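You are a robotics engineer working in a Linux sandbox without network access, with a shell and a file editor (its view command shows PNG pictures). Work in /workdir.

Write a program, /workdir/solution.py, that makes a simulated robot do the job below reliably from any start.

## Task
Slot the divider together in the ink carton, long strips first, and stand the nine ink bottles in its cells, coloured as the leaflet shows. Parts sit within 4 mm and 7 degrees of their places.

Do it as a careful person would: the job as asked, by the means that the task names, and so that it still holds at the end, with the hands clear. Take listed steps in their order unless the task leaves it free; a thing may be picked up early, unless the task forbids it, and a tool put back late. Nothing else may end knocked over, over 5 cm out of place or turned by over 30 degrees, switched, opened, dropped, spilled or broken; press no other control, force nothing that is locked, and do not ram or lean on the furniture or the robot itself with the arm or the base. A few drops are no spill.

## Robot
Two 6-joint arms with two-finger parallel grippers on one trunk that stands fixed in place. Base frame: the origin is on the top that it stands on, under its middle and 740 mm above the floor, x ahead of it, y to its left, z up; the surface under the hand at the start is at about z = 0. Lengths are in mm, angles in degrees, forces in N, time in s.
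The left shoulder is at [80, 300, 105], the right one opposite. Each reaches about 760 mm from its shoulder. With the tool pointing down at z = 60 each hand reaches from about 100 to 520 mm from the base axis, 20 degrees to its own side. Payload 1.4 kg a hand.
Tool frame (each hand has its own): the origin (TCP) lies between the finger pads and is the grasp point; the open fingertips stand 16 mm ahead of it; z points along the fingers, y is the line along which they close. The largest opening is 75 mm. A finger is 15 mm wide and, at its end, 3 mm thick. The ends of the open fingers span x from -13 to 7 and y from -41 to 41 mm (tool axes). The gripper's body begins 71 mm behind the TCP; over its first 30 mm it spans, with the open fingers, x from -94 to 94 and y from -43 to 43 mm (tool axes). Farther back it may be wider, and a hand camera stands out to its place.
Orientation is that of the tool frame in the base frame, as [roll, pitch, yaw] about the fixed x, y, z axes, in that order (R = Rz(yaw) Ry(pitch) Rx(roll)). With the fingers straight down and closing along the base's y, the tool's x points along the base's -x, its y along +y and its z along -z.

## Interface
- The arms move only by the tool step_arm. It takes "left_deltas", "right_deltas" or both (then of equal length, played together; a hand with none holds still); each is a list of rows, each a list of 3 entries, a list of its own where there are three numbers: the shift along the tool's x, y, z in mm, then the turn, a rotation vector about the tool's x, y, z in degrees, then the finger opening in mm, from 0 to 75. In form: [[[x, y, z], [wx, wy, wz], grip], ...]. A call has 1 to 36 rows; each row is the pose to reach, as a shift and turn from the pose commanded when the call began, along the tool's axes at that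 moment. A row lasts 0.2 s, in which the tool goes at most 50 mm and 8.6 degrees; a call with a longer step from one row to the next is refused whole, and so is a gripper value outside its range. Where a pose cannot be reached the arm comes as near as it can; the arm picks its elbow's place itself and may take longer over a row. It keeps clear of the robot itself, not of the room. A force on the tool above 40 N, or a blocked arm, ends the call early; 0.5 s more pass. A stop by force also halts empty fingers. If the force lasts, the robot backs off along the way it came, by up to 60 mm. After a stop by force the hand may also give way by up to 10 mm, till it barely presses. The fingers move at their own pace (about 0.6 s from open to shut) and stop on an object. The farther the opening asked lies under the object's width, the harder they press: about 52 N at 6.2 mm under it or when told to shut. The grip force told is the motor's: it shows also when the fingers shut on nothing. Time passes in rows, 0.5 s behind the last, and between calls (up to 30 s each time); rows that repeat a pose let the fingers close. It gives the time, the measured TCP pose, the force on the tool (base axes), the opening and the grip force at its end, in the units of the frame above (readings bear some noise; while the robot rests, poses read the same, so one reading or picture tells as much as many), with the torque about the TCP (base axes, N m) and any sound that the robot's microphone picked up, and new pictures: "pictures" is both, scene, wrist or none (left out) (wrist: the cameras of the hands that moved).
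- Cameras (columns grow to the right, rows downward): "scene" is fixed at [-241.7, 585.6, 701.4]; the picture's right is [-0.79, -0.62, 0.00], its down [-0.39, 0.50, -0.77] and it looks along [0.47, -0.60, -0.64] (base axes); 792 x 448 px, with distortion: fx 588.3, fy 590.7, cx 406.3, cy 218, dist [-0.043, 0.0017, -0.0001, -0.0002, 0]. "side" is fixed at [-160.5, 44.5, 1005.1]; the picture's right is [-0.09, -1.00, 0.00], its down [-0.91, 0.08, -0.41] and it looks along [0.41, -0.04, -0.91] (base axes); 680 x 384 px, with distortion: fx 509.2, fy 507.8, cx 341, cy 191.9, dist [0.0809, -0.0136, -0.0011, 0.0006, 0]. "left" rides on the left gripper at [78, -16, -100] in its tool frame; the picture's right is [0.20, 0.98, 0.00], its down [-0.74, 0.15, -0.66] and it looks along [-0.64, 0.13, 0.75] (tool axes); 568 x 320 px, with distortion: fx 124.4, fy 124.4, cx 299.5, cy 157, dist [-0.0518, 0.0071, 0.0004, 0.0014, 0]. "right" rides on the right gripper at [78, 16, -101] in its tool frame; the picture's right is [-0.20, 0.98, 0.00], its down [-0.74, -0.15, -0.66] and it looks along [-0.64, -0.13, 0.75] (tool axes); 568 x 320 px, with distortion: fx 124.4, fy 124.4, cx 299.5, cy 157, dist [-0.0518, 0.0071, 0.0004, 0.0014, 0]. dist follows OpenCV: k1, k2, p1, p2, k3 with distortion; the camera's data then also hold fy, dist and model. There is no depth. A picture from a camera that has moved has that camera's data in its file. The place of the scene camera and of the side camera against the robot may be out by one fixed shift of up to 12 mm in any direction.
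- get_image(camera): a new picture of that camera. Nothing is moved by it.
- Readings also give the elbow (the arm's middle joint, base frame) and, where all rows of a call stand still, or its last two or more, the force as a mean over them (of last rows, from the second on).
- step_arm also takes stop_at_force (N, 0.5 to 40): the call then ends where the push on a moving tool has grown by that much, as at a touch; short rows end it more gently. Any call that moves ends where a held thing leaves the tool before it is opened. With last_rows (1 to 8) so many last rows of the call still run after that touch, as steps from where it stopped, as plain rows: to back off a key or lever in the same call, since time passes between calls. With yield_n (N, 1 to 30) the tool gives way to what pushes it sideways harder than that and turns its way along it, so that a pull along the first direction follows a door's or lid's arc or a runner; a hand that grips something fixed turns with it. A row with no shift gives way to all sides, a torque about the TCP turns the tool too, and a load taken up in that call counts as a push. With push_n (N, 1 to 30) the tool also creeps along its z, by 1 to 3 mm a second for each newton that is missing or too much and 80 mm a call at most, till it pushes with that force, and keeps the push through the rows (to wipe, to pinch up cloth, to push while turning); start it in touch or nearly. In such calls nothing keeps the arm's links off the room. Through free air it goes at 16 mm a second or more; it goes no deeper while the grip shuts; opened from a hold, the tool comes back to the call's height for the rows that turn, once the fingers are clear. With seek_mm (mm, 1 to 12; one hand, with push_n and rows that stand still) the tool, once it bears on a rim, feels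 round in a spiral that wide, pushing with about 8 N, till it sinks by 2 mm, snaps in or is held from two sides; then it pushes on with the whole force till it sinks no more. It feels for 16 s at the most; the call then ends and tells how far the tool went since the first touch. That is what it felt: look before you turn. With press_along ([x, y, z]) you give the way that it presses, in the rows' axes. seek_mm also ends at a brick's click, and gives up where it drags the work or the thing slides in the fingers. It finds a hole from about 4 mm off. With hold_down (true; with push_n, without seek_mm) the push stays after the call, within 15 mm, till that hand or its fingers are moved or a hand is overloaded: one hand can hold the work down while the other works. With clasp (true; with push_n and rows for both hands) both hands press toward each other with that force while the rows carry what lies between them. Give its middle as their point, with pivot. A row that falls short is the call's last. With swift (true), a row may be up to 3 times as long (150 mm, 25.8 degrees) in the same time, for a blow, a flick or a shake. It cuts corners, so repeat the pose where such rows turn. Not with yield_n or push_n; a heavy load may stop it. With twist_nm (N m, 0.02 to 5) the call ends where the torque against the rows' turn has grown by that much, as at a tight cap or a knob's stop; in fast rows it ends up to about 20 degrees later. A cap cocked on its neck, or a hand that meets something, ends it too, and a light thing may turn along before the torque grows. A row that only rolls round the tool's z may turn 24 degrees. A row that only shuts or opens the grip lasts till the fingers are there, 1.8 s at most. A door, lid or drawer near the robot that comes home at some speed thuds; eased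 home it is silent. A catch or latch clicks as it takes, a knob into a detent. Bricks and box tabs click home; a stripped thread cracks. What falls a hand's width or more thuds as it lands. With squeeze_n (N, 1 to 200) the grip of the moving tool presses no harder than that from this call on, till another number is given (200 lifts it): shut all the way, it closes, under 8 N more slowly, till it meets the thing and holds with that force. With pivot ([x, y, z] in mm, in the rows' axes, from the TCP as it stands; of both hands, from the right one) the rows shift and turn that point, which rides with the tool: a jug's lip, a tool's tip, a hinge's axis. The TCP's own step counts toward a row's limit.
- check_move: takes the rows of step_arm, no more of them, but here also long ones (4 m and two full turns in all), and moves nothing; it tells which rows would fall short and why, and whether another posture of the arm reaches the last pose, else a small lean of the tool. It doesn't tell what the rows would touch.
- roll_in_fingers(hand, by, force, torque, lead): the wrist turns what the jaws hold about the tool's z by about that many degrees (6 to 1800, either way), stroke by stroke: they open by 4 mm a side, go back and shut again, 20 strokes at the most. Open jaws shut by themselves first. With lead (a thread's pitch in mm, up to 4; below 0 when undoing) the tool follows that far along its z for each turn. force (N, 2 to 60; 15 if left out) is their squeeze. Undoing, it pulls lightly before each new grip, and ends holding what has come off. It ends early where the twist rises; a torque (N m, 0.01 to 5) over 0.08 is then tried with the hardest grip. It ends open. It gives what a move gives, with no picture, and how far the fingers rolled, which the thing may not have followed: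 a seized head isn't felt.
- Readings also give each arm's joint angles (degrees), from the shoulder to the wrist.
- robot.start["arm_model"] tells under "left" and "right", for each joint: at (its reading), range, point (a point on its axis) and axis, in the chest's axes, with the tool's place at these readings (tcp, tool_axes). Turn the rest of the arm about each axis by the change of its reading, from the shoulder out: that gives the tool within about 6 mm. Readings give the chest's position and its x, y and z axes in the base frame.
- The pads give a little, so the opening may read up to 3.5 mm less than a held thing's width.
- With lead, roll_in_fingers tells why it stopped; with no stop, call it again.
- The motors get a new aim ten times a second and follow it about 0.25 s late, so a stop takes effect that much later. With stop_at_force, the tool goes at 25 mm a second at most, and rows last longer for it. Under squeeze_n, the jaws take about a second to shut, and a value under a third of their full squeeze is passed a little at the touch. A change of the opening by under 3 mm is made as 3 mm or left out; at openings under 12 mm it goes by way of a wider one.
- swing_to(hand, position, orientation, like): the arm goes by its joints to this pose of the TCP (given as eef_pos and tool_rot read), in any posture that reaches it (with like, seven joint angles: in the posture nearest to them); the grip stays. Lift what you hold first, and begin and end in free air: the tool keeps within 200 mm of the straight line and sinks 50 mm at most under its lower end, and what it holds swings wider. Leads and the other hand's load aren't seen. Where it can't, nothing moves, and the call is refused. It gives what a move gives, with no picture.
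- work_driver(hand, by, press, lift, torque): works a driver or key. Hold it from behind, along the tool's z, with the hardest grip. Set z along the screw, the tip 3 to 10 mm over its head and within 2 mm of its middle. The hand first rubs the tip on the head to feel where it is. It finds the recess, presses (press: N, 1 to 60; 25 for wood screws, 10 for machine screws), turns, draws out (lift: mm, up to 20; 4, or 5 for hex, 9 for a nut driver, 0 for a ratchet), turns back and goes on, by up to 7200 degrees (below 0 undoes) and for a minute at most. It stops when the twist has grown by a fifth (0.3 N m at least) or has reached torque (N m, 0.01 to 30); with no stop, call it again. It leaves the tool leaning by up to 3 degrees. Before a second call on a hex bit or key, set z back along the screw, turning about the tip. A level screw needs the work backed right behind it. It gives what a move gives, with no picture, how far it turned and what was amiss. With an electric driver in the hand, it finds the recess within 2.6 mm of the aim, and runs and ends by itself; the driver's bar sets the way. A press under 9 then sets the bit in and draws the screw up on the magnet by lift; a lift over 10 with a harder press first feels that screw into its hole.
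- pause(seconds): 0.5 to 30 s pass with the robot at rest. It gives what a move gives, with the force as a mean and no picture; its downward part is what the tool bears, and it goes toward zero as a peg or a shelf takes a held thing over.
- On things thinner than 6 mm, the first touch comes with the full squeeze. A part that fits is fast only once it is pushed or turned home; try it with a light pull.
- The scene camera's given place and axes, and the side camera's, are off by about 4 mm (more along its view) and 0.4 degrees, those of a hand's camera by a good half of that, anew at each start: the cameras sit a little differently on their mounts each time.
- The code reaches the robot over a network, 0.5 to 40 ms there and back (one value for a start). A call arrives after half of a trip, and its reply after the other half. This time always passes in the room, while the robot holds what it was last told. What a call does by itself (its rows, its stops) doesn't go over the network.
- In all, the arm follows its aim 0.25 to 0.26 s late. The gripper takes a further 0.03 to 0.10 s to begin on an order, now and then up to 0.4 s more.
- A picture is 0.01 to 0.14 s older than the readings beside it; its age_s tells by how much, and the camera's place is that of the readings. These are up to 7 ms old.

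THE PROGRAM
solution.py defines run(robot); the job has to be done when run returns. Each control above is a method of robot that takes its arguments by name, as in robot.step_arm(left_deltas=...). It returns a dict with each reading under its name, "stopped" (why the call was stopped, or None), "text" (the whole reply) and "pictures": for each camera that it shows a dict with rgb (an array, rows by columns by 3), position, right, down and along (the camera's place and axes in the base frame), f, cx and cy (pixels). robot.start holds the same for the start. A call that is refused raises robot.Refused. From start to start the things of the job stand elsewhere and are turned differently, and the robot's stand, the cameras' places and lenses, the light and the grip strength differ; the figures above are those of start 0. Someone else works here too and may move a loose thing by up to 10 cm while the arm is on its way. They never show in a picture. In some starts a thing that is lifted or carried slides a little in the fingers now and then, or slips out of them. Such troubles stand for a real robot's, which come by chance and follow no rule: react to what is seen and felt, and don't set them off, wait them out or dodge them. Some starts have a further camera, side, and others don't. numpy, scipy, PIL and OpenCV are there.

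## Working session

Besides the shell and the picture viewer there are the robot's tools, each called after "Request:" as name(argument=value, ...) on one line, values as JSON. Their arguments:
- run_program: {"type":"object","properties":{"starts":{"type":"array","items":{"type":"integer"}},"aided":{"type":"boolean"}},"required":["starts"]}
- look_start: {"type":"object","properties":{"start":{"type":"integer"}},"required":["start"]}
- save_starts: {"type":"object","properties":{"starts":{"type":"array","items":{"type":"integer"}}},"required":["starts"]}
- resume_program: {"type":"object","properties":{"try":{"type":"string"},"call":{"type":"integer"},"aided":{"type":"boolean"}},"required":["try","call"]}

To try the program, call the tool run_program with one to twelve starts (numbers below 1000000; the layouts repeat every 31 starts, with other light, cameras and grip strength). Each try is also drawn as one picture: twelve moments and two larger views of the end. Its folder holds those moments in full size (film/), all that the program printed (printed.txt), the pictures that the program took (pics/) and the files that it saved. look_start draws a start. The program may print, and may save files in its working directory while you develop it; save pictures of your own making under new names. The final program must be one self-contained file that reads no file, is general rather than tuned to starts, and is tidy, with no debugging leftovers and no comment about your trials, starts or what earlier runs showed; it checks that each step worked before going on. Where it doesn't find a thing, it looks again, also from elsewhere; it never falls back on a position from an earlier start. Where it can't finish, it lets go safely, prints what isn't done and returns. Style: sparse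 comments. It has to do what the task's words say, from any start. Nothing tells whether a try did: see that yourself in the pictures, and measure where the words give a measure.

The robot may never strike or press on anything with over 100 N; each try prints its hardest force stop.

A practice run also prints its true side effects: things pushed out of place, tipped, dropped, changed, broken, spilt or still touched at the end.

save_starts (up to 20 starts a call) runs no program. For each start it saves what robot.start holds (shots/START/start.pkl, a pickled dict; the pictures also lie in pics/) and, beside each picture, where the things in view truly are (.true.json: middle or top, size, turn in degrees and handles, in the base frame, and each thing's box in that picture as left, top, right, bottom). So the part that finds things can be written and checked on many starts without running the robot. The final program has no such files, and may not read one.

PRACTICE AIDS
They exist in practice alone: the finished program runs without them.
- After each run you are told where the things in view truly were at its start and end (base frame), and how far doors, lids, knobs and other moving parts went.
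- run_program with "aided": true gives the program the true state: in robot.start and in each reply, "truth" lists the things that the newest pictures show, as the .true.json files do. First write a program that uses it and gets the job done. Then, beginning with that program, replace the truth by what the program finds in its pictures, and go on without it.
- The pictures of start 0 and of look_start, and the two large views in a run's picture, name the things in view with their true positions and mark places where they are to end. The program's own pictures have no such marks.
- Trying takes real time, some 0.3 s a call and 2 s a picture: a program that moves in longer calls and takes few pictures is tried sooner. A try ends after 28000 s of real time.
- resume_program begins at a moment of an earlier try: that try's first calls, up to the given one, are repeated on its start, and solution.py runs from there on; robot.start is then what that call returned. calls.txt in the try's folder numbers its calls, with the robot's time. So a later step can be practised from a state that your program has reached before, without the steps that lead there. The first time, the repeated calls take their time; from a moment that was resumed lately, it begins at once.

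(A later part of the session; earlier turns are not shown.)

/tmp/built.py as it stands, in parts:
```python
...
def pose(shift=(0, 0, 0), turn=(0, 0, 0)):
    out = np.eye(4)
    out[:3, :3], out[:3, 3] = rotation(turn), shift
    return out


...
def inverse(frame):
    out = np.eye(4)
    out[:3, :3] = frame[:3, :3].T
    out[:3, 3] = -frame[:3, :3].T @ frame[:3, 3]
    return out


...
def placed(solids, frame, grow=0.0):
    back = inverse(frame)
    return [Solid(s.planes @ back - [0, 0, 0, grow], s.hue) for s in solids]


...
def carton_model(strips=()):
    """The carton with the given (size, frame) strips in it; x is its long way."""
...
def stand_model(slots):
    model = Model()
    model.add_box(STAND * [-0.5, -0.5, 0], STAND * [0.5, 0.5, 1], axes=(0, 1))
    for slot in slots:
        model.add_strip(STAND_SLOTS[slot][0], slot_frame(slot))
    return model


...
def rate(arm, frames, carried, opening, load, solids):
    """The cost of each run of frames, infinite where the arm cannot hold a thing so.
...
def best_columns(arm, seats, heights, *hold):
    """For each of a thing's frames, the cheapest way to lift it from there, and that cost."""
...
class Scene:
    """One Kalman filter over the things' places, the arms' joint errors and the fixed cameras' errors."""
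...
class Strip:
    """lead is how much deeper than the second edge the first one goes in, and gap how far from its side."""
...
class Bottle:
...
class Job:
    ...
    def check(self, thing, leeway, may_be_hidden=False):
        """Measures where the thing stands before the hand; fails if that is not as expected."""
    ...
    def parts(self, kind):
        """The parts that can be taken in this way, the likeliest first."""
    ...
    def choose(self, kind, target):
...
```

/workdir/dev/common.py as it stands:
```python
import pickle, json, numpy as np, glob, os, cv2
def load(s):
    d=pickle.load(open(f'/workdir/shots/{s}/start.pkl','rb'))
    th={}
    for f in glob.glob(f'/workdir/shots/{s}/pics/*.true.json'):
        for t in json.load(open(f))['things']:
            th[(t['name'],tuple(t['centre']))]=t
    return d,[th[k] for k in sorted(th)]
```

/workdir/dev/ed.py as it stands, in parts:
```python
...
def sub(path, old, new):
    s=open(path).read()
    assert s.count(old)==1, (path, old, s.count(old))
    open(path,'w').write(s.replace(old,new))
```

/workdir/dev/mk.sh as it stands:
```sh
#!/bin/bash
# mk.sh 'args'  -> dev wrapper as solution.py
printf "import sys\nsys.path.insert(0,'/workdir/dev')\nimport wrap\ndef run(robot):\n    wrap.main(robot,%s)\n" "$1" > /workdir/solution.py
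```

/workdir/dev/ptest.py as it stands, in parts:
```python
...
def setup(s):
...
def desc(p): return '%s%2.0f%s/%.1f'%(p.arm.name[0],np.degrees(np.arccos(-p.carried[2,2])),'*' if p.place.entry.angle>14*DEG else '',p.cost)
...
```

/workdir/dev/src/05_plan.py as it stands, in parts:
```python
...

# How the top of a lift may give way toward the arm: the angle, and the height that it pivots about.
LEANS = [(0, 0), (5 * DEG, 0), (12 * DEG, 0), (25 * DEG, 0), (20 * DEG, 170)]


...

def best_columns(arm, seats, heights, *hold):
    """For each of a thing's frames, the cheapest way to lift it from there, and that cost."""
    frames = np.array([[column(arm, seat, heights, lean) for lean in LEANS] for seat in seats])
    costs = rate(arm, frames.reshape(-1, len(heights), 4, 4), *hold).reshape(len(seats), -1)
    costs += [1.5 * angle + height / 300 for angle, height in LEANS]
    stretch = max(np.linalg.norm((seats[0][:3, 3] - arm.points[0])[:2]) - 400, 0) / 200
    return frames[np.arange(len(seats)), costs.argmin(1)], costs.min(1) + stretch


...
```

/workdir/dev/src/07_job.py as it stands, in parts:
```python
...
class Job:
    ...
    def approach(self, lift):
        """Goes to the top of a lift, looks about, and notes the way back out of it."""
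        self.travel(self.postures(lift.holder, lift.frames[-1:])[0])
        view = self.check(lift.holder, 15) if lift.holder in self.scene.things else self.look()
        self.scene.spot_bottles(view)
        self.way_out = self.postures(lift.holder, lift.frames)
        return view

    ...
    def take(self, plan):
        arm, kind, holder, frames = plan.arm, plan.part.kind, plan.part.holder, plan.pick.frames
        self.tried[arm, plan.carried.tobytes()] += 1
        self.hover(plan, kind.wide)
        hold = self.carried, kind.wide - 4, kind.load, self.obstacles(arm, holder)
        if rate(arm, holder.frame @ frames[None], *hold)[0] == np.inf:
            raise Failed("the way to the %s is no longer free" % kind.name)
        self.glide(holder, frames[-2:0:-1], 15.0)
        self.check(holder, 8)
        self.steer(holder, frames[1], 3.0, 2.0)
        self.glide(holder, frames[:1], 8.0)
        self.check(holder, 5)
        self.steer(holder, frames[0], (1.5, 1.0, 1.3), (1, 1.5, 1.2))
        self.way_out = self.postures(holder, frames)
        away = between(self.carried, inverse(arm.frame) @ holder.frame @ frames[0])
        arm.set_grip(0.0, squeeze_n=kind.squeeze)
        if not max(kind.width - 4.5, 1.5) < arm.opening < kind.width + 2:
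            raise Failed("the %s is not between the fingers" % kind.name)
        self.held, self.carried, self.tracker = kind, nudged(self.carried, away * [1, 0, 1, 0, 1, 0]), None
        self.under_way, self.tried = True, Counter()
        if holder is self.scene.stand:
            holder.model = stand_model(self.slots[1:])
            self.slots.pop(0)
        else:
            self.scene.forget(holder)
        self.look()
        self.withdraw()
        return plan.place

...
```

```bash
cd /workdir/dev; cp -r src src_bak7; cat ptest.py; cat /tmp/t4.py; cat ed.py; cat errs.py
```

```text
from lib import *
from common import load
import types,time,sys,pickle
leaf=pickle.load(open('leaf.pkl','rb'))
def setup(s):
    d,t=load(s); job=Job(types.SimpleNamespace(start=d)); sc=job.scene
    c=[x for x in t if x['name']=='ink carton'][0]; sc.carton=Thing('carton',carton_model(),(*c['centre'][:2],c['yaw']*DEG))
    L=[x for x in t if 'long' in x['name']]; Sh=[x for x in t if 'short' in x['name']]
    a=np.mean([x['centre'] for x in L],0); b=np.mean([x['centre'] for x in Sh],0)
    sc.stand=Thing('stand',stand_model(range(4)),(*((a+b)/2)[:2],np.arctan2(*(b-a)[1::-1])-np.pi/2))
    sc.things=[sc.carton,sc.stand]+[Thing(k:=x['name'].split()[0],BOTTLES[k],(*x['centre'][:2],0)) for x in t if 'bottle' in x['name']]
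    sc.leaflet=leaf[s%31][0]; job.chart='blue green red green yellow green red green blue'.split()
    return job
def desc(p): return '%s%2.0f%s/%.1f'%(p.arm.name[0],np.degrees(np.arccos(-p.carried[2,2])),'*' if p.place.entry.angle>14*DEG else '',p.cost)
if __name__=='__main__':
  for s in map(int,sys.argv[1:]):
    job=setup(s); sc=job.scene; t0=time.time(); row=[]
    for (size,_),seat in zip(STAND_SLOTS,STRIP_SEATS):
        try: p=job.choose(Strip(size),seat); row.append(desc(p)); job.arm=p.arm
        except Failed: row.append('NONE')
        job.slots.pop(0); sc.stand.model=stand_model(job.slots); job.strips.append((size,seat)); sc.carton.model=carton_model(job.strips)
    for ink,cell in zip(job.chart,CELLS):
        try: p=job.choose(Bottle(ink),cell); row.append(desc(p)); job.arm=p.arm; sc.things.remove(p.part.holder)
        except Failed: row.append('NONE')
        sc.carton.contents+=placed(BOTTLE_BULK,cell)
    if 'NONE' in row or max(float(r.split('/')[1]) for r in row)>6: print(s,' '.join(row),'%.0fs'%(time.time()-t0),flush=True)
def restore(run,k):
    s=int(run.split('start')[1]); st=pickle.load(open('/workdir/runs/'+run+'/states.pkl','rb'))[k][2]
    job=setup(s%31); sc=job.scene
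    for a,(v,m,j,p) in zip(sc.arms,st['arms']): a.value,a.mount,a.joints,a.play=v,m,j,p
    sc.things=[]
    for name,v,score in st['things']:
        t={'carton':sc.carton,'stand':sc.stand}.get(name) or (standing(name,v[:2]) if len(v)==3 else Fallen(name,v[:2],*v[2:])); t.value=v; t.score=score; sc.things.append(t)
    sc.leaflet=st['leaflet']; job.slots=st['slots']; sc.stand.model=stand_model(job.slots)
    job.strips=[(s,f) for (s,_),f in zip(STAND_SLOTS,STRIP_SEATS)][:st['strips']]; sc.carton.model=carton_model(job.strips)
    for c,ink in zip(CELLS[:st['bottles']],job.chart): sc.carton.contents+=[x._replace(hue=ink) for x in placed(BOTTLE_BULK,c)]
    return job
import sys; sys.path.insert(0,'/workdir/dev')
from ftest import *
sys.path.insert(0,'/tmp')
from t3 import gd
def full(run,k=-1):
    job=restore(run,k); sc=job.scene; st=pickle.load(open('/workdir/runs/'+run+'/states.pkl','rb'))[k][2]; views,_=load_run(run)
    sc.views=[prep(sc,views[n]) for n in st['views']]; job.filled=st['bottles']; return job
def show(job):
    t0=time.time()
    kind,seat=(Strip(STAND_SLOTS[len(job.strips)][0]),STRIP_SEATS[len(job.strips)]) if len(job.strips)<4 else (Bottle(job.chart[job.filled]),CELLS[job.filled])
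    try: p=job.choose(kind,seat); return '%s %s %.1f %s %s %.0fs'%(type(p.part.kind).__name__,p.arm.name,p.cost,gd(p.carried),p.place.holder.value.round(),time.time()-t0)
    except Failed as e: return '%s %.0fs'%(e,time.time()-t0)
if __name__=='__main__':
  for run in sys.argv[1:]: print(run,show(full(run)),flush=True)
D='/workdir/dev/src/'
G,M,V,A,P,S,J=[D+n+'.py' for n in '01_geom 02_models 03_vision 04_arm 05_plan 06_scene 07_job'.split()]; W='/workdir/dev/wrap.py'
def sub(path, old, new):
    s=open(path).read()
    assert s.count(old)==1, (path, old, s.count(old))
    open(path,'w').write(s.replace(old,new))
from lib import *
import pickle,glob,sys
E=[]
for d in sorted(sum([glob.glob('/workdir/runs/%s*'%a) for a in sys.argv[1:]],[])):
    try: V,_=pickle.load(open(d+'/views.pkl','rb'))
    except Exception: continue
    T=[v[-1] for v in V if v[-1] and any(t['name']=='ink carton' for t in v[-1])]
    if not T: continue
    T=T[-1]; c=[t for t in T if t['name']=='ink carton'][0]
    import re
    yaw=float(re.findall(r'carton out .* at \S+ \S+ (\S+)',open(d+'/trace.txt').read())[-1])*DEG
    C=on_table(*c['centre'][:2],yaw+wrapped(c['yaw']*DEG-yaw,np.pi)); row=np.full((9,2),np.nan)
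    for t in T:
        if 'bottle' in t['name']:
            p=apply(inverse(C),t['centre'])[:2]; k=np.argmin([np.linalg.norm(p-s[:2,3]) for s in CELLS])
            if np.linalg.norm(p-CELLS[k][:2,3])<10: row[k]=p-CELLS[k][:2,3]
    if np.isfinite(row).all(): E.append(row); print(d[-12:],' '.join('%4.1f,%4.1f'%tuple(r) for r in row))
E=np.array(E); print('mean',E.mean(0).T.round(1)); print('sd',E.std((0,1)), 'over 3.5:',(np.linalg.norm(E,axis=-1)>3.5).sum(),'of',E.size//2)
```

```bash
cd /workdir/dev; cat > /tmp/e7.py <<'E'
from ed import *
sub(P,'''# How the top of a lift may give way toward the arm: the angle, and the height that it pivots about.
LEANS = [(0, 0), (5 * DEG, 0), (12 * DEG, 0), (25 * DEG, 0), (20 * DEG, 170)]
''','''# How the top of a lift may give way toward the arm: the angle, the height that it pivots about, and its cost.
LEANS = [(0, 0, 0), (5 * DEG, 0, 0.13), (12 * DEG, 0, 0.3), (25 * DEG, 0, 0.65), (20 * DEG, 170, 1.1),
         (2 * DEG, -600, 0.4), (3 * DEG, -800, 0.8)]
''')
sub(P,'''def best_columns(arm, seats, heights, *hold):''','''def best_columns(arm, seats, heights, carried, *hold):''')
sub(P,'''    costs = rate(arm, frames.reshape(-1, len(heights), 4, 4), *hold).reshape(len(seats), -1)
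    costs += [1.5 * angle + height / 300 for angle, height in LEANS]
''','''    costs = rate(arm, frames.reshape(-1, len(heights), 4, 4), carried, *hold).reshape(len(seats), -1)
    # From the top, the hand's camera should still see where the fingers are to go.
    tools = frames @ inverse(carried)
    target = (np.linalg.inv(tools[:, :, -1] @ arm.mount) @ tools[:, :, 0])[..., :3, 3]
    costs += [lean[2] for lean in LEANS] + 20 * np.maximum(abs(np.arctan2(target[..., 1], target[..., 2])) - 0.68, 0)
''')
sub(J,"view = self.check(lift.holder, 15) if lift.holder","view = self.check(lift.holder, 20) if lift.holder")
sub(J,"        self.check(holder, 8)\n","        self.check(holder, 14)\n")
sub(J,"        self.check(holder, 5)\n","        self.check(holder, 8)\n")
E
PYTHONPATH=. python /tmp/e7.py; cat > /tmp/t5.py <<'E'
from ptest import *
def slope(p):
    t=p.pick.frames@inverse(p.carried); x=(inverse(t[-1]@p.arm.mount)@t[0])[:3,3]; return np.degrees(np.arctan2(x[1],x[2]))
Scene.spots=lambda s,a:[]
for seed in map(int,sys.argv[1:]):
  for s in range(31):
    rng=np.random.default_rng(seed*100+s); job=setup(s); sc=job.scene
    for a in sc.arms: a.value=rng.normal(size=6)*np.radians([1.5,2,2,2.5,2,2])
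    sc.leaflet=pose(np.r_[rng.normal(size=2)*8,0])@sc.leaflet
    row=[]
    for (size,_),seat in zip(STAND_SLOTS,STRIP_SEATS):
        try: p=job.choose(Strip(size),seat); row.append((desc(p),slope(p))); job.arm=p.arm
        except Failed: row.append(('NONE/99',0))
        job.slots.pop(0); sc.stand.model=stand_model(job.slots); job.strips.append((size,seat)); sc.carton.model=carton_model(job.strips)
    for ink,cell in zip(job.chart,CELLS):
        if not job.parts(Bottle(ink)): continue
        try: p=job.choose(Bottle(ink),cell); row.append((desc(p),slope(p))); job.arm=p.arm; sc.things.remove(p.part.holder)
        except Failed: row.append(('NONE/99',0))
        sc.carton.contents+=placed(BOTTLE_BULK,cell)
    bad=['%d:%s(%.0f)'%(i,*r) for i,r in enumerate(row) if float(r[0].split('/')[1])>6 or abs(r[1])>37]
    print(seed,s,*bad,flush=True)
E
(time PYTHONPATH=.:$PYTHONPATH python /tmp/t5.py 1) > /tmp/o1 2>&1 &
(PYTHONPATH=.:$PYTHONPATH python /tmp/t4.py 025_start222; PYTHONPATH=.:$PYTHONPATH python /tmp/t5.py 2) > /tmp/o2 2>&1; wait; awk 'NF!=2' /tmp/o1 /tmp/o2
```

```text
Still running in the background as job /tmp/bash_jobs.1000/cfaf30081f02 (pid 32149).
```

```bash
awk 'NF!=2' /tmp/o1 /tmp/o2; wc -l /tmp/o1 /tmp/o2
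```

```text
1 5 11:r50/3.1(-37)
1 7 4:NONE/99(0) 7:r12*/7.0(-23)
1 11 10:l50/4.2(-38)
1 13 10:r50/5.4(-37)
1 25 10:r 6*/10.0(-30)
1 26 11:r50/3.3(-37) 12:r50/3.2(-37)

025_start222 Bottle right 4.2 t50 x-5 z75 [ 438. -241.   -1.] 5s
2 0 10:NONE/99(0)
2 13 10:r50/5.4(-37)
2 25 10:r 6*/9.0(-30)
2 26 11:r50/3.1(-37) 12:r50/3.2(-37)
 35 /tmp/o1
 32 /tmp/o2
 67 total
```

```bash
cd /workdir/dev; ./mk.sh "drops=0.1,most=1"; cat ../solution.py
```

```text
import sys
sys.path.insert(0,'/workdir/dev')
import wrap
def run(robot):
    wrap.main(robot,drops=0.1,most=1)
```

Request:
run_program(starts=[222,214,219,220,224,225,226,227], aided=true)

```text
start 222: the program ran to its end; ended at 1273 s after 637 calls; force stops 0; side effects: none; picture: runs/026_start222/film.png
truly, at the start (base frame, mm): ink carton middle [423.0, -256.0, 25.0], turned -80.0 degrees; long divider strip middle [310.0, -58.0, 33.0], turned -99.0 degrees; short divider strip middle [397.0, -71.0, 33.0], turned -99.0 degrees; long divider strip middle [354.0, -64.0, 33.0], turned -99.0 degrees; short divider strip middle [441.0, -78.0, 33.0], turned -99.0 degrees; red ink bottle middle [233.0, -428.0, 40.0], turned 109.0 degrees; green ink bottle middle [241.0, -33.0, 40.0], turned 11.0 degrees; blue ink bottle middle [468.0, -406.0, 40.0], turned 131.0 degrees; green ink bottle middle [479.0, -490.0, 40.0], turned -139.0 degrees; yellow ink bottle middle [350.0, -419.0, 40.0], turned -34.0 degrees; green ink bottle middle [296.0, -252.0, 40.0], turned 172.0 degrees; blue ink bottle middle [214.0, -334.0, 40.0], turned 126.0 degrees; green ink bottle middle [584.0, -593.0, 40.0], turned -39.0 degrees; red ink bottle middle [324.0, -575.0, 40.0], turned -104.0 degrees; blue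 plug middle [404.0, 252.0, 7.0], turned -90.0 degrees; blue plug middle [404.0, 338.0, 7.0], turned -90.0 degrees
truly, at the end (base frame, mm): ink carton middle [416.0, -256.0, 25.0], turned -83.0 degrees; long divider strip middle [393.0, -259.0, 25.0], turned 94.0 degrees; short divider strip middle [414.0, -230.0, 25.0], turned -174.0 degrees; long divider strip middle [439.0, -253.0, 25.0], turned 96.0 degrees; short divider strip middle [418.0, -283.0, 25.0], turned -173.0 degrees; red ink bottle middle [467.0, -304.0, 43.0], turned 148.0 degrees; green ink bottle middle [411.0, -202.0, 43.0], turned -23.0 degrees; blue ink bottle middle [456.0, -199.0, 43.0], turned 154.0 degrees; green ink bottle middle [419.0, -307.0, 43.0], turned 76.0 degrees; yellow ink bottle middle [415.0, -257.0, 43.0], turned -5.0 degrees; green ink bottle middle [462.0, -251.0, 43.0], turned 167.0 degrees; blue ink bottle middle [214.0, -334.0, 40.0], turned 126.0 degrees; green ink bottle middle [584.0, -593.0, 40.0], turned -39.0 degrees; red ink bottle middle [367.0, -210.0, 43.0], turned -32.0 degrees; blue lead middle [291.0, 295.0, 3.0]; blue plug middle [404.0, 338.0, 7.0], turned -90.0 degrees
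Not done: 0 of the 4 strips and 2 of the 9 bottles are not in place (the green is no longer there).
worst long 2: 0.4 mm 0 deg | short 2: 1.4 mm 0 deg | bottle 9: 312.1 mm 0 deg
real time 1866 s, 225 pictures

start 214: the program ran to its end; ended at 1114 s after 669 calls; force stops 0; side effects: none; picture: runs/026_start214/film.png
truly, at the start (base frame, mm): ink carton middle [414.0, -388.0, 25.0], turned 177.0 degrees; long divider strip middle [261.0, -140.0, 33.0], turned -79.0 degrees; short divider strip middle [347.0, -123.0, 33.0], turned -79.0 degrees; long divider strip middle [304.0, -131.0, 33.0], turned -79.0 degrees; short divider strip middle [390.0, -114.0, 33.0], turned -79.0 degrees; red ink bottle middle [110.0, -511.0, 40.0], turned -149.0 degrees; green ink bottle middle [273.0, -361.0, 40.0], turned -49.0 degrees; blue ink bottle middle [296.0, -691.0, 40.0], turned 57.0 degrees; green ink bottle middle [409.0, -527.0, 40.0], turned -78.0 degrees; yellow ink bottle middle [357.0, -614.0, 40.0], turned -77.0 degrees; green ink bottle middle [149.0, -364.0, 40.0], turned 92.0 degrees; blue ink bottle middle [265.0, -272.0, 40.0], turned 148.0 degrees; green ink bottle middle [478.0, -539.0, 40.0], turned 69.0 degrees; red ink bottle middle [225.0, -572.0, 40.0], turned 174.0 degrees; blue plug middle [404.0, 238.0, 7.0], turned -90.0 degrees; blue plug middle [404.0, 152.0, 7.0], turned -90.0 degrees
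truly, at the end (base frame, mm): ink carton middle [410.0, -360.0, 25.0], turned 178.0 degrees; long divider strip middle [408.0, -382.0, 25.0], turned 178.0 degrees; short divider strip middle [383.0, -358.0, 25.0], turned 87.0 degrees; long divider strip middle [411.0, -336.0, 25.0], turned 178.0 degrees; short divider strip middle [436.0, -360.0, 25.0], turned 88.0 degrees; red ink bottle middle [354.0, -404.0, 43.0], turned -119.0 degrees; green ink bottle middle [413.0, -313.0, 43.0], turned -36.0 degrees; blue ink bottle middle [461.0, -409.0, 43.0], turned 117.0 degrees; green ink bottle middle [359.0, -358.0, 43.0], turned -57.0 degrees; yellow ink bottle middle [410.0, -359.0, 43.0], turned -28.0 degrees; green ink bottle middle [405.0, -404.0, 43.0], turned 119.0 degrees; blue ink bottle middle [361.0, -312.0, 43.0], turned 131.0 degrees; green ink bottle middle [459.0, -362.0, 43.0], turned 94.0 degrees; red ink bottle middle [467.0, -315.0, 43.0], turned -161.0 degrees; blue lead middle [291.0, 195.0, 3.0]; blue plug middle [404.0, 238.0, 7.0], turned -90.0 degrees
Done: the divider is built and the nine bottles stand in their cells.
worst long 2: 1.9 mm 0 deg | short 2: 1.2 mm 1 deg | bottle 9: 4.5 mm 0 deg
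real time 1614 s, 226 pictures

start 219: the program ran to its end; ended at 1088 s after 633 calls; force stops 0; side effects: none; picture: runs/026_start219/film.png
truly, at the start (base frame, mm): ink carton middle [372.0, -244.0, 25.0], turned -83.0 degrees; long divider strip middle [201.0, -78.0, 33.0], turned -62.0 degrees; short divider strip middle [279.0, -37.0, 33.0], turned -62.0 degrees; long divider strip middle [240.0, -57.0, 33.0], turned -62.0 degrees; short divider strip middle [318.0, -16.0, 33.0], turned -62.0 degrees; red ink bottle middle [494.0, -250.0, 40.0], turned 89.0 degrees; green ink bottle middle [309.0, -390.0, 40.0], turned -170.0 degrees; blue ink bottle middle [348.0, -584.0, 40.0], turned 56.0 degrees; green ink bottle middle [396.0, -399.0, 40.0], turned 33.0 degrees; yellow ink bottle middle [505.0, -579.0, 40.0], turned 147.0 degrees; green ink bottle middle [62.0, -505.0, 40.0], turned 4.0 degrees; blue ink bottle middle [194.0, -346.0, 40.0], turned -123.0 degrees; green ink bottle middle [429.0, -512.0, 40.0], turned -36.0 degrees; red ink bottle middle [332.0, -507.0, 40.0], turned 102.0 degrees; blue plug middle [404.0, 252.0, 7.0], turned -90.0 degrees; blue plug middle [404.0, 338.0, 7.0], turned -90.0 degrees
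truly, at the end (base frame, mm): ink carton middle [368.0, -247.0, 25.0], turned -86.0 degrees; long divider strip middle [344.0, -248.0, 25.0], turned -86.0 degrees; short divider strip middle [366.0, -221.0, 25.0], turned -176.0 degrees; long divider strip middle [391.0, -245.0, 25.0], turned -85.0 degrees; short divider strip middle [370.0, -273.0, 25.0], turned -175.0 degrees; red ink bottle middle [417.0, -297.0, 43.0], turned 92.0 degrees; green ink bottle middle [416.0, -242.0, 43.0], turned -151.0 degrees; blue ink bottle middle [326.0, -302.0, 43.0], turned 105.0 degrees; green ink bottle middle [365.0, -195.0, 43.0], turned 67.0 degrees; yellow ink bottle middle [367.0, -248.0, 43.0], turned -160.0 degrees; green ink bottle middle [322.0, -251.0, 43.0], turned 99.0 degrees; blue ink bottle middle [409.0, -189.0, 43.0], turned -92.0 degrees; green ink bottle middle [374.0, -299.0, 43.0], turned -4.0 degrees; red ink bottle middle [318.0, -197.0, 43.0], turned -19.0 degrees; blue lead middle [291.0, 295.0, 3.0]; blue plug middle [404.0, 338.0, 7.0], turned -90.0 degrees
Done: the divider is built and the nine bottles stand in their cells.
worst long 2: 0.8 mm 0 deg | short 2: 0.5 mm 0 deg | bottle 9: 2.9 mm 0 deg
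real time 1527 s, 218 pictures

start 220: the program ran to its end; ended at 1372 s after 651 calls; force stops 0; side effects: none; picture: runs/026_start220/film.png
truly, at the start (base frame, mm): ink carton middle [399.0, -240.0, 25.0], turned 79.0 degrees; long divider strip middle [260.0, -18.0, 33.0], turned -109.0 degrees; short divider strip middle [343.0, -46.0, 33.0], turned -109.0 degrees; long divider strip middle [302.0, -32.0, 33.0], turned -109.0 degrees; short divider strip middle [385.0, -61.0, 33.0], turned -109.0 degrees; red ink bottle middle [218.0, -187.0, 40.0], turned -35.0 degrees; green ink bottle middle [337.0, -526.0, 40.0], turned 3.0 degrees; blue ink bottle middle [208.0, -359.0, 40.0], turned -175.0 degrees; green ink bottle middle [364.0, -375.0, 40.0], turned 89.0 degrees; yellow ink bottle middle [443.0, -452.0, 40.0], turned 0.0 degrees; green ink bottle middle [202.0, -462.0, 40.0], turned 177.0 degrees; blue ink bottle middle [282.0, -448.0, 40.0], turned 157.0 degrees; green ink bottle middle [572.0, -566.0, 40.0], turned -157.0 degrees; red ink bottle middle [316.0, -599.0, 40.0], turned 2.0 degrees; blue plug middle [404.0, 252.0, 7.0], turned -90.0 degrees; blue plug middle [404.0, 338.0, 7.0], turned -90.0 degrees
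truly, at the end (base frame, mm): ink carton middle [377.0, -236.0, 25.0], turned 80.0 degrees; long divider strip middle [399.0, -240.0, 25.0], turned -100.0 degrees; short divider strip middle [372.0, -262.0, 25.0], turned 170.0 degrees; long divider strip middle [354.0, -232.0, 25.0], turned -99.0 degrees; short divider strip middle [381.0, -210.0, 25.0], turned 171.0 degrees; red ink bottle middle [341.0, -175.0, 43.0], turned -28.0 degrees; green ink bottle middle [383.0, -184.0, 43.0], turned 68.0 degrees; blue ink bottle middle [291.0, -330.0, 19.0], turned 77.0 degrees; green ink bottle middle [332.0, -228.0, 43.0], turned 144.0 degrees; yellow ink bottle middle [375.0, -235.0, 43.0], turned 21.0 degrees; green ink bottle middle [367.0, -289.0, 43.0], turned -104.0 degrees; blue ink bottle middle [321.0, -280.0, 43.0], turned -168.0 degrees; green ink bottle middle [422.0, -242.0, 43.0], turned -124.0 degrees; red ink bottle middle [413.0, -295.0, 43.0], turned 106.0 degrees; blue lead middle [291.0, 295.0, 3.0]; blue plug middle [404.0, 338.0, 7.0], turned -90.0 degrees
Not done: 0 of the 4 strips and 1 of the 9 bottles are not in place (no blue bottle is in sight and in reach).
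worst long 2: 1.1 mm 0 deg | short 2: 0.6 mm 0 deg | bottle 9: 63.5 mm 92 deg
real time 2083 s, 228 pictures

start 224: the program ran to its end; ended at 1131 s after 679 calls; force stops 0; side effects: none; picture: runs/026_start224/film.png
truly, at the start (base frame, mm): ink carton middle [229.0, -291.0, 25.0], turned 22.0 degrees; long divider strip middle [204.0, -93.0, 33.0], turned -66.0 degrees; short divider strip middle [285.0, -57.0, 33.0], turned -66.0 degrees; long divider strip middle [244.0, -75.0, 33.0], turned -66.0 degrees; short divider strip middle [325.0, -39.0, 33.0], turned -66.0 degrees; red ink bottle middle [353.0, -457.0, 40.0], turned 37.0 degrees; green ink bottle middle [287.0, -460.0, 40.0], turned -177.0 degrees; blue ink bottle middle [255.0, -536.0, 40.0], turned -68.0 degrees; green ink bottle middle [462.0, -408.0, 40.0], turned 71.0 degrees; yellow ink bottle middle [502.0, -577.0, 40.0], turned 42.0 degrees; green ink bottle middle [73.0, -450.0, 40.0], turned -157.0 degrees; blue ink bottle middle [431.0, -240.0, 40.0], turned 135.0 degrees; green ink bottle middle [373.0, -323.0, 40.0], turned -112.0 degrees; red ink bottle middle [286.0, -679.0, 40.0], turned -130.0 degrees; blue plug middle [354.0, 288.0, 7.0], turned -90.0 degrees; blue plug middle [354.0, 202.0, 7.0], turned -90.0 degrees
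truly, at the end (base frame, mm): ink carton middle [204.0, -232.0, 25.0], turned -5.0 degrees; long divider strip middle [202.0, -256.0, 25.0], turned 173.0 degrees; short divider strip middle [178.0, -229.0, 25.0], turned 85.0 degrees; long divider strip middle [206.0, -209.0, 25.0], turned 174.0 degrees; short divider strip middle [230.0, -235.0, 25.0], turned 86.0 degrees; red ink bottle middle [261.0, -191.0, 43.0], turned 93.0 degrees; green ink bottle middle [151.0, -226.0, 43.0], turned -152.0 degrees; blue ink bottle middle [255.0, -536.0, 40.0], turned -68.0 degrees; green ink bottle middle [254.0, -237.0, 43.0], turned 99.0 degrees; yellow ink bottle middle [202.0, -233.0, 43.0], turned 146.0 degrees; green ink bottle middle [73.0, -450.0, 40.0], turned -157.0 degrees; blue ink bottle middle [154.0, -179.0, 43.0], turned -173.0 degrees; green ink bottle middle [209.0, -186.0, 43.0], turned -101.0 degrees; red ink bottle middle [122.0, 5.0, 40.0], turned -69.0 degrees; blue lead middle [241.0, 245.0, 3.0]; blue plug middle [354.0, 288.0, 7.0], turned -90.0 degrees
Not done: 0 of the 4 strips and 3 of the 9 bottles are not in place (the left arm is held back).
worst long 2: 0.6 mm 0 deg | short 2: 0.8 mm 0 deg | bottle 9: 252.6 mm 0 deg
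real time 1614 s, 210 pictures

start 225: the program ran to its end; ended at 653 s after 473 calls; force stops 0; side effects: none; picture: runs/026_start225/film.png
truly, at the start (base frame, mm): ink carton middle [367.0, -256.0, 25.0], turned -91.0 degrees; long divider strip middle [339.0, -24.0, 33.0], turned -114.0 degrees; short divider strip middle [420.0, -60.0, 33.0], turned -114.0 degrees; long divider strip middle [379.0, -42.0, 33.0], turned -114.0 degrees; short divider strip middle [460.0, -77.0, 33.0], turned -114.0 degrees; red ink bottle middle [423.0, -616.0, 40.0], turned 94.0 degrees; green ink bottle middle [287.0, -457.0, 40.0], turned -91.0 degrees; blue ink bottle middle [213.0, -145.0, 40.0], turned 98.0 degrees; green ink bottle middle [436.0, -405.0, 40.0], turned -57.0 degrees; yellow ink bottle middle [492.0, -248.0, 40.0], turned 145.0 degrees; green ink bottle middle [144.0, -618.0, 40.0], turned 50.0 degrees; blue ink bottle middle [306.0, -592.0, 40.0], turned 1.0 degrees; green ink bottle middle [355.0, -429.0, 40.0], turned 123.0 degrees; red ink bottle middle [195.0, -378.0, 40.0], turned 159.0 degrees; blue plug middle [404.0, 252.0, 7.0], turned -90.0 degrees; blue plug middle [404.0, 338.0, 7.0], turned -90.0 degrees
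truly, at the end (base frame, mm): ink carton middle [369.0, -259.0, 25.0], turned -93.0 degrees; long divider strip middle [347.0, -258.0, 25.0], turned -92.0 degrees; short divider strip middle [371.0, -233.0, 25.0], turned 177.0 degrees; long divider strip middle [393.0, -261.0, 25.0], turned -92.0 degrees; short divider strip middle [369.0, -286.0, 25.0], turned 178.0 degrees; red ink bottle middle [325.0, -203.0, 43.0], turned 166.0 degrees; green ink bottle middle [369.0, -311.0, 43.0], turned -64.0 degrees; blue ink bottle middle [417.0, -208.0, 43.0], turned 82.0 degrees; green ink bottle middle [417.0, -260.0, 43.0], turned -30.0 degrees; yellow ink bottle middle [370.0, -259.0, 43.0], turned 158.0 degrees; green ink bottle middle [324.0, -256.0, 43.0], turned 139.0 degrees; blue ink bottle middle [321.0, -310.0, 43.0], turned 46.0 degrees; green ink bottle middle [373.0, -206.0, 43.0], turned 151.0 degrees; red ink bottle middle [413.0, -315.0, 43.0], turned -143.0 degrees; blue lead middle [291.0, 295.0, 3.0]; blue plug middle [404.0, 338.0, 7.0], turned -90.0 degrees
Done: the divider is built and the nine bottles stand in their cells.
worst long 2: 1.5 mm 0 deg | short 2: 1.5 mm 0 deg | bottle 9: 3.0 mm 0 deg
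real time 817 s, 162 pictures

start 226: the program ran to its end; ended at 780 s after 517 calls; force stops 0; side effects: none; picture: runs/026_start226/film.png
truly, at the start (base frame, mm): ink carton middle [258.0, 50.0, 25.0], turned -90.0 degrees; long divider strip middle [208.0, 292.0, 33.0], turned -98.0 degrees; short divider strip middle [295.0, 279.0, 33.0], turned -98.0 degrees; long divider strip middle [252.0, 285.0, 33.0], turned -98.0 degrees; short divider strip middle [339.0, 272.0, 33.0], turned -98.0 degrees; red ink bottle middle [386.0, 54.0, 40.0], turned 22.0 degrees; green ink bottle middle [134.0, 117.0, 40.0], turned 136.0 degrees; blue ink bottle middle [326.0, -214.0, 40.0], turned -87.0 degrees; green ink bottle middle [408.0, -86.0, 40.0], turned -77.0 degrees; yellow ink bottle middle [449.0, -271.0, 40.0], turned 10.0 degrees; green ink bottle middle [115.0, -45.0, 40.0], turned 164.0 degrees; blue ink bottle middle [215.0, -170.0, 40.0], turned -119.0 degrees; green ink bottle middle [281.0, -81.0, 40.0], turned -7.0 degrees; red ink bottle middle [228.0, -265.0, 40.0], turned 18.0 degrees; strip stand middle [273.0, 282.0, 11.0], turned -98.0 degrees; red plug middle [303.0, 402.0, 7.0], turned -90.0 degrees
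truly, at the end (base frame, mm): ink carton middle [260.0, 54.0, 25.0], turned -88.0 degrees; long divider strip middle [238.0, 53.0, 25.0], turned 92.0 degrees; short divider strip middle [260.0, 81.0, 25.0], turned -179.0 degrees; long divider strip middle [284.0, 54.0, 25.0], turned 92.0 degrees; short divider strip middle [262.0, 27.0, 25.0], turned -178.0 degrees; red ink bottle middle [309.0, 3.0, 43.0], turned 6.0 degrees; green ink bottle middle [257.0, 108.0, 43.0], turned 149.0 degrees; blue ink bottle middle [216.0, 0.0, 43.0], turned -29.0 degrees; green ink bottle middle [215.0, 52.0, 43.0], turned -33.0 degrees; yellow ink bottle middle [262.0, 55.0, 43.0], turned 85.0 degrees; green ink bottle middle [263.0, 1.0, 43.0], turned 164.0 degrees; blue ink bottle middle [305.0, 108.0, 43.0], turned -88.0 degrees; green ink bottle middle [306.0, 55.0, 43.0], turned 5.0 degrees; red ink bottle middle [212.0, 106.0, 43.0], turned 122.0 degrees; red lead middle [191.0, 445.0, 3.0]; red plug middle [303.0, 402.0, 7.0], turned -90.0 degrees
Done: the divider is built and the nine bottles stand in their cells.
worst long 2: 1.5 mm 0 deg | short 2: 1.2 mm 0 deg | bottle 9: 2.3 mm 0 deg
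real time 1082 s, 175 pictures

start 227: the program ran to its end; ended at 1192 s after 540 calls; force stops 0; side effects: none; picture: runs/026_start227/film.png
truly, at the start (base frame, mm): ink carton middle [316.0, -272.0, 25.0], turned -89.0 degrees; long divider strip middle [313.0, -28.0, 33.0], turned -99.0 degrees; short divider strip middle [400.0, -42.0, 33.0], turned -99.0 degrees; long divider strip middle [357.0, -35.0, 33.0], turned -99.0 degrees; short divider strip middle [443.0, -49.0, 33.0], turned -99.0 degrees; red ink bottle middle [484.0, -421.0, 40.0], turned -85.0 degrees; green ink bottle middle [102.0, -503.0, 40.0], turned 11.0 degrees; blue ink bottle middle [189.0, -304.0, 40.0], turned -111.0 degrees; green ink bottle middle [482.0, -284.0, 40.0], turned 114.0 degrees; yellow ink bottle middle [346.0, -567.0, 40.0], turned -37.0 degrees; green ink bottle middle [232.0, -119.0, 40.0], turned -179.0 degrees; blue ink bottle middle [191.0, -504.0, 40.0], turned -145.0 degrees; green ink bottle middle [427.0, -543.0, 40.0], turned 148.0 degrees; red ink bottle middle [315.0, -489.0, 40.0], turned -8.0 degrees; blue plug middle [404.0, 252.0, 7.0], turned -90.0 degrees; blue plug middle [404.0, 338.0, 7.0], turned -90.0 degrees
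truly, at the end (base frame, mm): ink carton middle [311.0, -284.0, 25.0], turned -90.0 degrees; long divider strip middle [286.0, -285.0, 25.0], turned -90.0 degrees; short divider strip middle [310.0, -258.0, 25.0], turned -180.0 degrees; long divider strip middle [334.0, -284.0, 25.0], turned -91.0 degrees; short divider strip middle [310.0, -311.0, 25.0], turned -179.0 degrees; red ink bottle middle [484.0, -421.0, 40.0], turned -85.0 degrees; green ink bottle middle [126.0, -428.0, 19.0], turned 114.0 degrees; blue ink bottle middle [357.0, -231.0, 43.0], turned -63.0 degrees; green ink bottle middle [405.0, -225.0, 19.0], turned -176.0 degrees; yellow ink bottle middle [311.0, -284.0, 43.0], turned 1.0 degrees; green ink bottle middle [312.0, -231.0, 43.0], turned -132.0 degrees; blue ink bottle middle [195.0, -504.0, 40.0], turned -147.0 degrees; green ink bottle middle [356.0, -282.0, 43.0], turned 176.0 degrees; red ink bottle middle [358.0, -337.0, 43.0], turned 27.0 degrees; blue lead middle [291.0, 295.0, 3.0]; blue plug middle [404.0, 338.0, 7.0], turned -90.0 degrees
Not done: 0 of the 4 strips and 4 of the 9 bottles are not in place (stopped in row 7 (right hand): the held thing left the tool; the commanded pose is now the measured one; the green bottle is not in its seat; the right arm is held back).
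worst long 2: 1.8 mm 0 deg | short 2: 1.1 mm 2 deg | bottle 9: 180.7 mm 92 deg
real time 1959 s, 182 pictures
```

```bash
cd /workdir/runs; for s in 222 220; do echo == $s; grep -nE "PLAN|NOTE|DROP|SURVEY|TRUE|STOPPED" 026_start$s/trace.txt | tail -n +6 | cut -c1-200; done
```

```text
== 222
213: 334 PLAN blue call 172 right cost 1.5 tilt 32 x -3 pick -15 place 90 way [0. 1. 0.] angle 9 Thing [ 490.  -395.5    0. ]
268: 382 PLAN green call 208 right cost 1.5 tilt 32 x -3 pick 15 place 90 way [0. 1. 0.] angle 9 Thing [ 314.  -247.1   -0. ]
321: 437 PLAN red call 242 right cost 1.9 tilt 22 x -2 pick -30 place 90 way [0. 1. 0.] angle 9 Thing [ 256.6 -426.5    0. ]
371: 485 PLAN green call 277 right cost 1.6 tilt 22 x -2 pick -30 place 105 way [-0. -1. -0.] angle 14 Thing [ 506.  -479.7    0. ]
385: 496 DROP in 3.6 s
389: 502    call 294 STOPPED FORCED: the held thing left the tool
390: 502 NOTE FORCED: the held thing left the tool
404: 616 SURVEY [ 433.66 -244.74  -81.03] [386.31 -57.98 -96.37] [ 565.76 -280.  ] [('bgrgygrgb', 1.9)] g2(250,-30)0.88 g2(616,-576)0.87 b2(235,-331)0.92 y2(374,-411)0.88 r2(355,-568)0.93 g2(485,-498,
405: 616 TRUE fallen g(491.0 -561.0 19.0)t92
421: 720 NOTE the green bottle is not in its seat
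422: 807 PLAN green call 324 right cost 3.7 tilt 108 x -8 pick 0 place -0 ASIDE [ 240.  -590.     0.8   20.     0. ] Fallen [ 484.1 -498.1   -0.6   19.9   -0. ]
425: 829 NOTE the green has moved
426: 927 PLAN green call 328 right cost 4.2 tilt 108 x -8 pick 0 place -0 ASIDE [ 240.  -590.     0.8   20.     0. ] Fallen [ 520.9 -544.7   -0.6   19.9   -0. ]
432: 963 NOTE the green has moved
435:1044 PLAN green call 334 right cost 3.5 tilt 108 x -8 pick 0 place 0 ASIDE [ 250.  -580.     0.9   20.     0. ] Fallen [ 529.7 -550.9   -0.5   19.8   -0. ]
439:1068 NOTE the green is no longer there
451:1163 SURVEY [ 433.11 -242.91  -80.89] [385.4  -56.55 -96.2 ] [ 565.76 -280.  ] [('bgrgygrgb', 1.9)] g2(249,-29)0.88 g2(616,-574)0.87 b2(235,-330)0.92 y2(374,-409)0.93 r2(361,-573)0.93 g2(521,-546,
452:1163 TRUE fallen g(491.0 -561.0 19.0)t92
453:1207 PLAN green call 353 right cost 4.0 tilt 108 x -8 pick -0 place 0 ASIDE [ 250.  -580.     0.9   20.     0. ] Fallen [ 521.2 -545.5   -0.6   19.9   -0. ]
487:1302 PLAN green call 382 right cost 3.3 tilt 63 x -7 pick -15 place 75 ASIDE [150.  30.   0.] Fallen [ 251.  -582.8    0.8   19.9   -0. ]
511:1359 PLAN green call 406 right cost 1.1 tilt 22 x -2 pick 60 place 105 way [-0. -1. -0.] angle 14 Thing [249.1 -29.2  -0. ]
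567:1434 PLAN yellow call 444 right cost 1.2 tilt 22 x -2 pick -15 place 90 way [-0. -1. -0.] angle 14 Thing [ 374.1 -409.4   -0.1]
634:1495 PLAN green call 489 right cost 3.9 tilt 50 x -5 pick -30 place 75 way [-0. -1. -0.] angle 14 Thing [ 616.6 -574.1    0. ]
636:1502 NOTE the green is no longer there
646:1552 SURVEY [ 433.07 -242.09  -80.82] [384.83 -55.74 -96.1 ] [ 565.76 -280.  ] [('bgrgygrgb', 1.9)] b2(235,-329)0.92 r2(356,-566)0.93 g2(150,28)0.91 g2(616,-572)0.87
647:1552 TRUE fallen
648:1557 PLAN green call 508 right cost 1.5 tilt 22 x -2 pick 75 place 75 way [-0. -1. -0.] angle 14 Thing [150.3  27.6  -0. ]
695:1626 PLAN red call 541 right cost 1.0 tilt 22 x -2 pick -45 place 105 way [-0. -1. -0.] angle 9 Thing [ 355.9 -565.6   -0. ]
746:1667 PLAN green call 577 right cost 3.3 tilt 50 x -5 pick -15 place 90 way [-0. -1. -0.] angle 9 Thing [ 616.8 -572.3    0. ]
748:1671 NOTE the green is no longer there
758:1717 SURVEY [ 432.6  -241.63  -80.58] [384.66 -55.36 -96.05] [ 565.76 -280.  ] [('bgrgygrgb', 1.9)] b2(235,-329)0.92 g2(617,-572)0.87
759:1717 TRUE fallen
760:1719 PLAN green call 596 right cost 3.8 tilt 50 x -5 pick -15 place 90 way [-0. -1. -0.] angle 9 Thing [ 616.8 -571.9    0. ]
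762:1736 NOTE the green is no longer there
772:1782 SURVEY [ 432.55 -241.31  -80.5 ] [384.42 -54.95 -95.99] [ 565.76 -280.  ] [('bgrgygrgb', 1.9)] b2(235,-329)0.92 g2(617,-571)0.87
773:1782 TRUE fallen
774:1783 PLAN green call 615 right cost 5.3 tilt 50 x -5 pick -15 place 90 way [-0. -1. -0.] angle 9 Thing [ 616.7 -571.3    0. ]
776:1799 NOTE the green is no longer there
786:1846 SURVEY [ 432.34 -241.07  -80.47] [384.22 -54.74 -95.98] [ 565.76 -280.  ] [('bgrgygrgb', 1.9)] b2(235,-329)0.92 g2(617,-571)0.87
787:1846 TRUE fallen
788:1848 PLAN green call 634 right cost 7.8 tilt 50 x -5 pick -15 place 90 way [-0. -1. -0.] angle 9 Thing [ 617.  -570.9    0. ]
790:1864 NOTE the green is no longer there
== 220
216: 342 PLAN blue call 171 right cost 1.5 tilt 12 x -1 pick -60 place -75 way [0. 1. 0.] angle 9 Thing [ 199.7 -359.3   -0. ]
226: 353 DROP in 3.9 s
230: 358    call 184 STOPPED FORCED: the held thing left the tool
231: 358 NOTE FORCED: the held thing left the tool
244: 472 SURVEY [ 378.54 -242.07   79.59] [ 317.16  -40.86 -109.17] [ 536.32 -259.52] [('bgrgygrgb', 1.9)] r2(211,-188)0.92 g2(561,-570)0.81 g2(192,-464)0.91 b2(273,-449)0.93 r2(304,-601)0.88 g2(327,-
245: 472 TRUE fallen b(291.0 -330.0 19.0)t92
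262: 684 NOTE the blue bottle is not in its seat
263: 708 PLAN blue call 216 right cost 1.1 tilt 12 x -1 pick -30 place -75 way [0. 1. 0.] angle 9 Thing [ 273.2 -449.1   -0. ]
313: 827 PLAN green call 250 right cost 1.0 tilt 12 x -1 pick -15 place -45 way [0. 1. 0.] angle 9 Thing [ 355.8 -376.4    0. ]
317: 861 NOTE the green has moved
320: 875 PLAN green call 256 right cost 1.2 tilt 22 x -2 pick -15 place -45 way [0. 1. 0.] angle 9 Thing [ 298.  -391.1    0. ]
379:1024 PLAN red call 293 right cost 1.3 tilt 12 x -1 pick 30 place -45 way [0. 1. 0.] angle 9 Thing [ 210.8 -187.7   -0. ]
439:1113 PLAN green call 332 right cost 1.3 tilt 22 x -2 pick -75 place -75 way [-0. -1. -0.] angle 14 Thing [ 193.2 -462.3   -0. ]
475:1190 NOTE second edge caught
524:1239 PLAN yellow call 386 right cost 1.6 tilt 22 x -2 pick -15 place -75 way [-0. -1. -0.] angle 14 Thing [ 433.6 -454.3   -0. ]
571:1344 PLAN green call 418 right cost 1.7 tilt 22 x -2 pick -45 place -60 way [-0. -1. -0.] angle 14 Thing [ 328.  -527.4    0. ]
618:1421 PLAN red call 451 right cost 1.1 tilt 22 x -2 pick -45 place -75 way [-0. -1. -0.] angle 9 Thing [ 305.9 -601.2   -0. ]
633:1442    call 465 STOPPED stopped in row 8 (right hand): the held thing left the tool; the commanded pose is now the measured one
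635:1442 NOTE stopped in row 8 (right hand): the held thing left the tool; the commanded pose is now the measured one
654:1528 SURVEY [ 369.11 -237.91   79.75] [ 317.15  -40.35 -109.22] [ 536.32 -259.52] [('bgrgygrgb', 1.9)] g2(561,-570)0.84 b2(283,-331,LYING -14)0.00 r2(359,-395,LYING 72)0.91
655:1528 TRUE fallen b(291.0 -330.0 19.0)t92 r(368.0 -394.0 19.0)t92
671:1606 NOTE the red bottle is not in its seat
672:1614 PLAN red call 495 right cost 8.3 tilt -63 x 8 pick -165 place -150 ASIDE [ 260. -480.    0.] Fallen [ 358.8 -394.7    1.3   20.1   -0. ]
677:1643 NOTE the way to the red bottle is no longer free
678:1654 PLAN red call 499 right cost 6.5 tilt -63 x 8 pick 180 place -150 ASIDE [ 260. -480.    0.] Fallen [ 358.5 -394.4    1.2   20.    -0. ]
708:1726 PLAN red call 526 right cost 1.1 tilt 22 x -2 pick -45 place -75 way [-0. -1. -0.] angle 9 Thing [ 259.8 -479.2   -0. ]
765:1780 PLAN green call 565 right cost 3.1 tilt 42 x -5 pick -30 place -75 way [-0. -1. -0.] angle 9 Thing [ 561.5 -569.5    0.1]
813:1831 NOTE no blue bottle is in sight and in reach
828:1898 SURVEY [ 369.01 -237.97   79.8 ] [ 317.01  -40.42 -109.26] [ 536.32 -259.52] [('bgrgygrgb', 1.9)] b2(282,-332,LYING -14)0.00
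829:1898 TRUE fallen b(291.0 -330.0 19.0)t92
830:1903 NOTE no blue bottle is in sight and in reach
846:1981 SURVEY [ 368.87 -237.95   79.74] [ 316.82  -40.37 -109.29] [ 536.32 -259.52] [('bgrgygrgb', 1.9)] b2(282,-331,LYING -14)0.00
847:1981 TRUE fallen b(291.0 -330.0 19.0)t92
848:1985 NOTE no blue bottle is in sight and in reach
864:2066 SURVEY [ 368.89 -238.03   79.78] [ 316.77  -40.39 -109.31] [ 536.32 -259.52] [('bgrgygrgb', 1.9)] b2(282,-332,LYING -14)0.00
865:2066 TRUE fallen b(291.0 -330.0 19.0)t92
866:2070 NOTE no blue bottle is in sight and in reach
```

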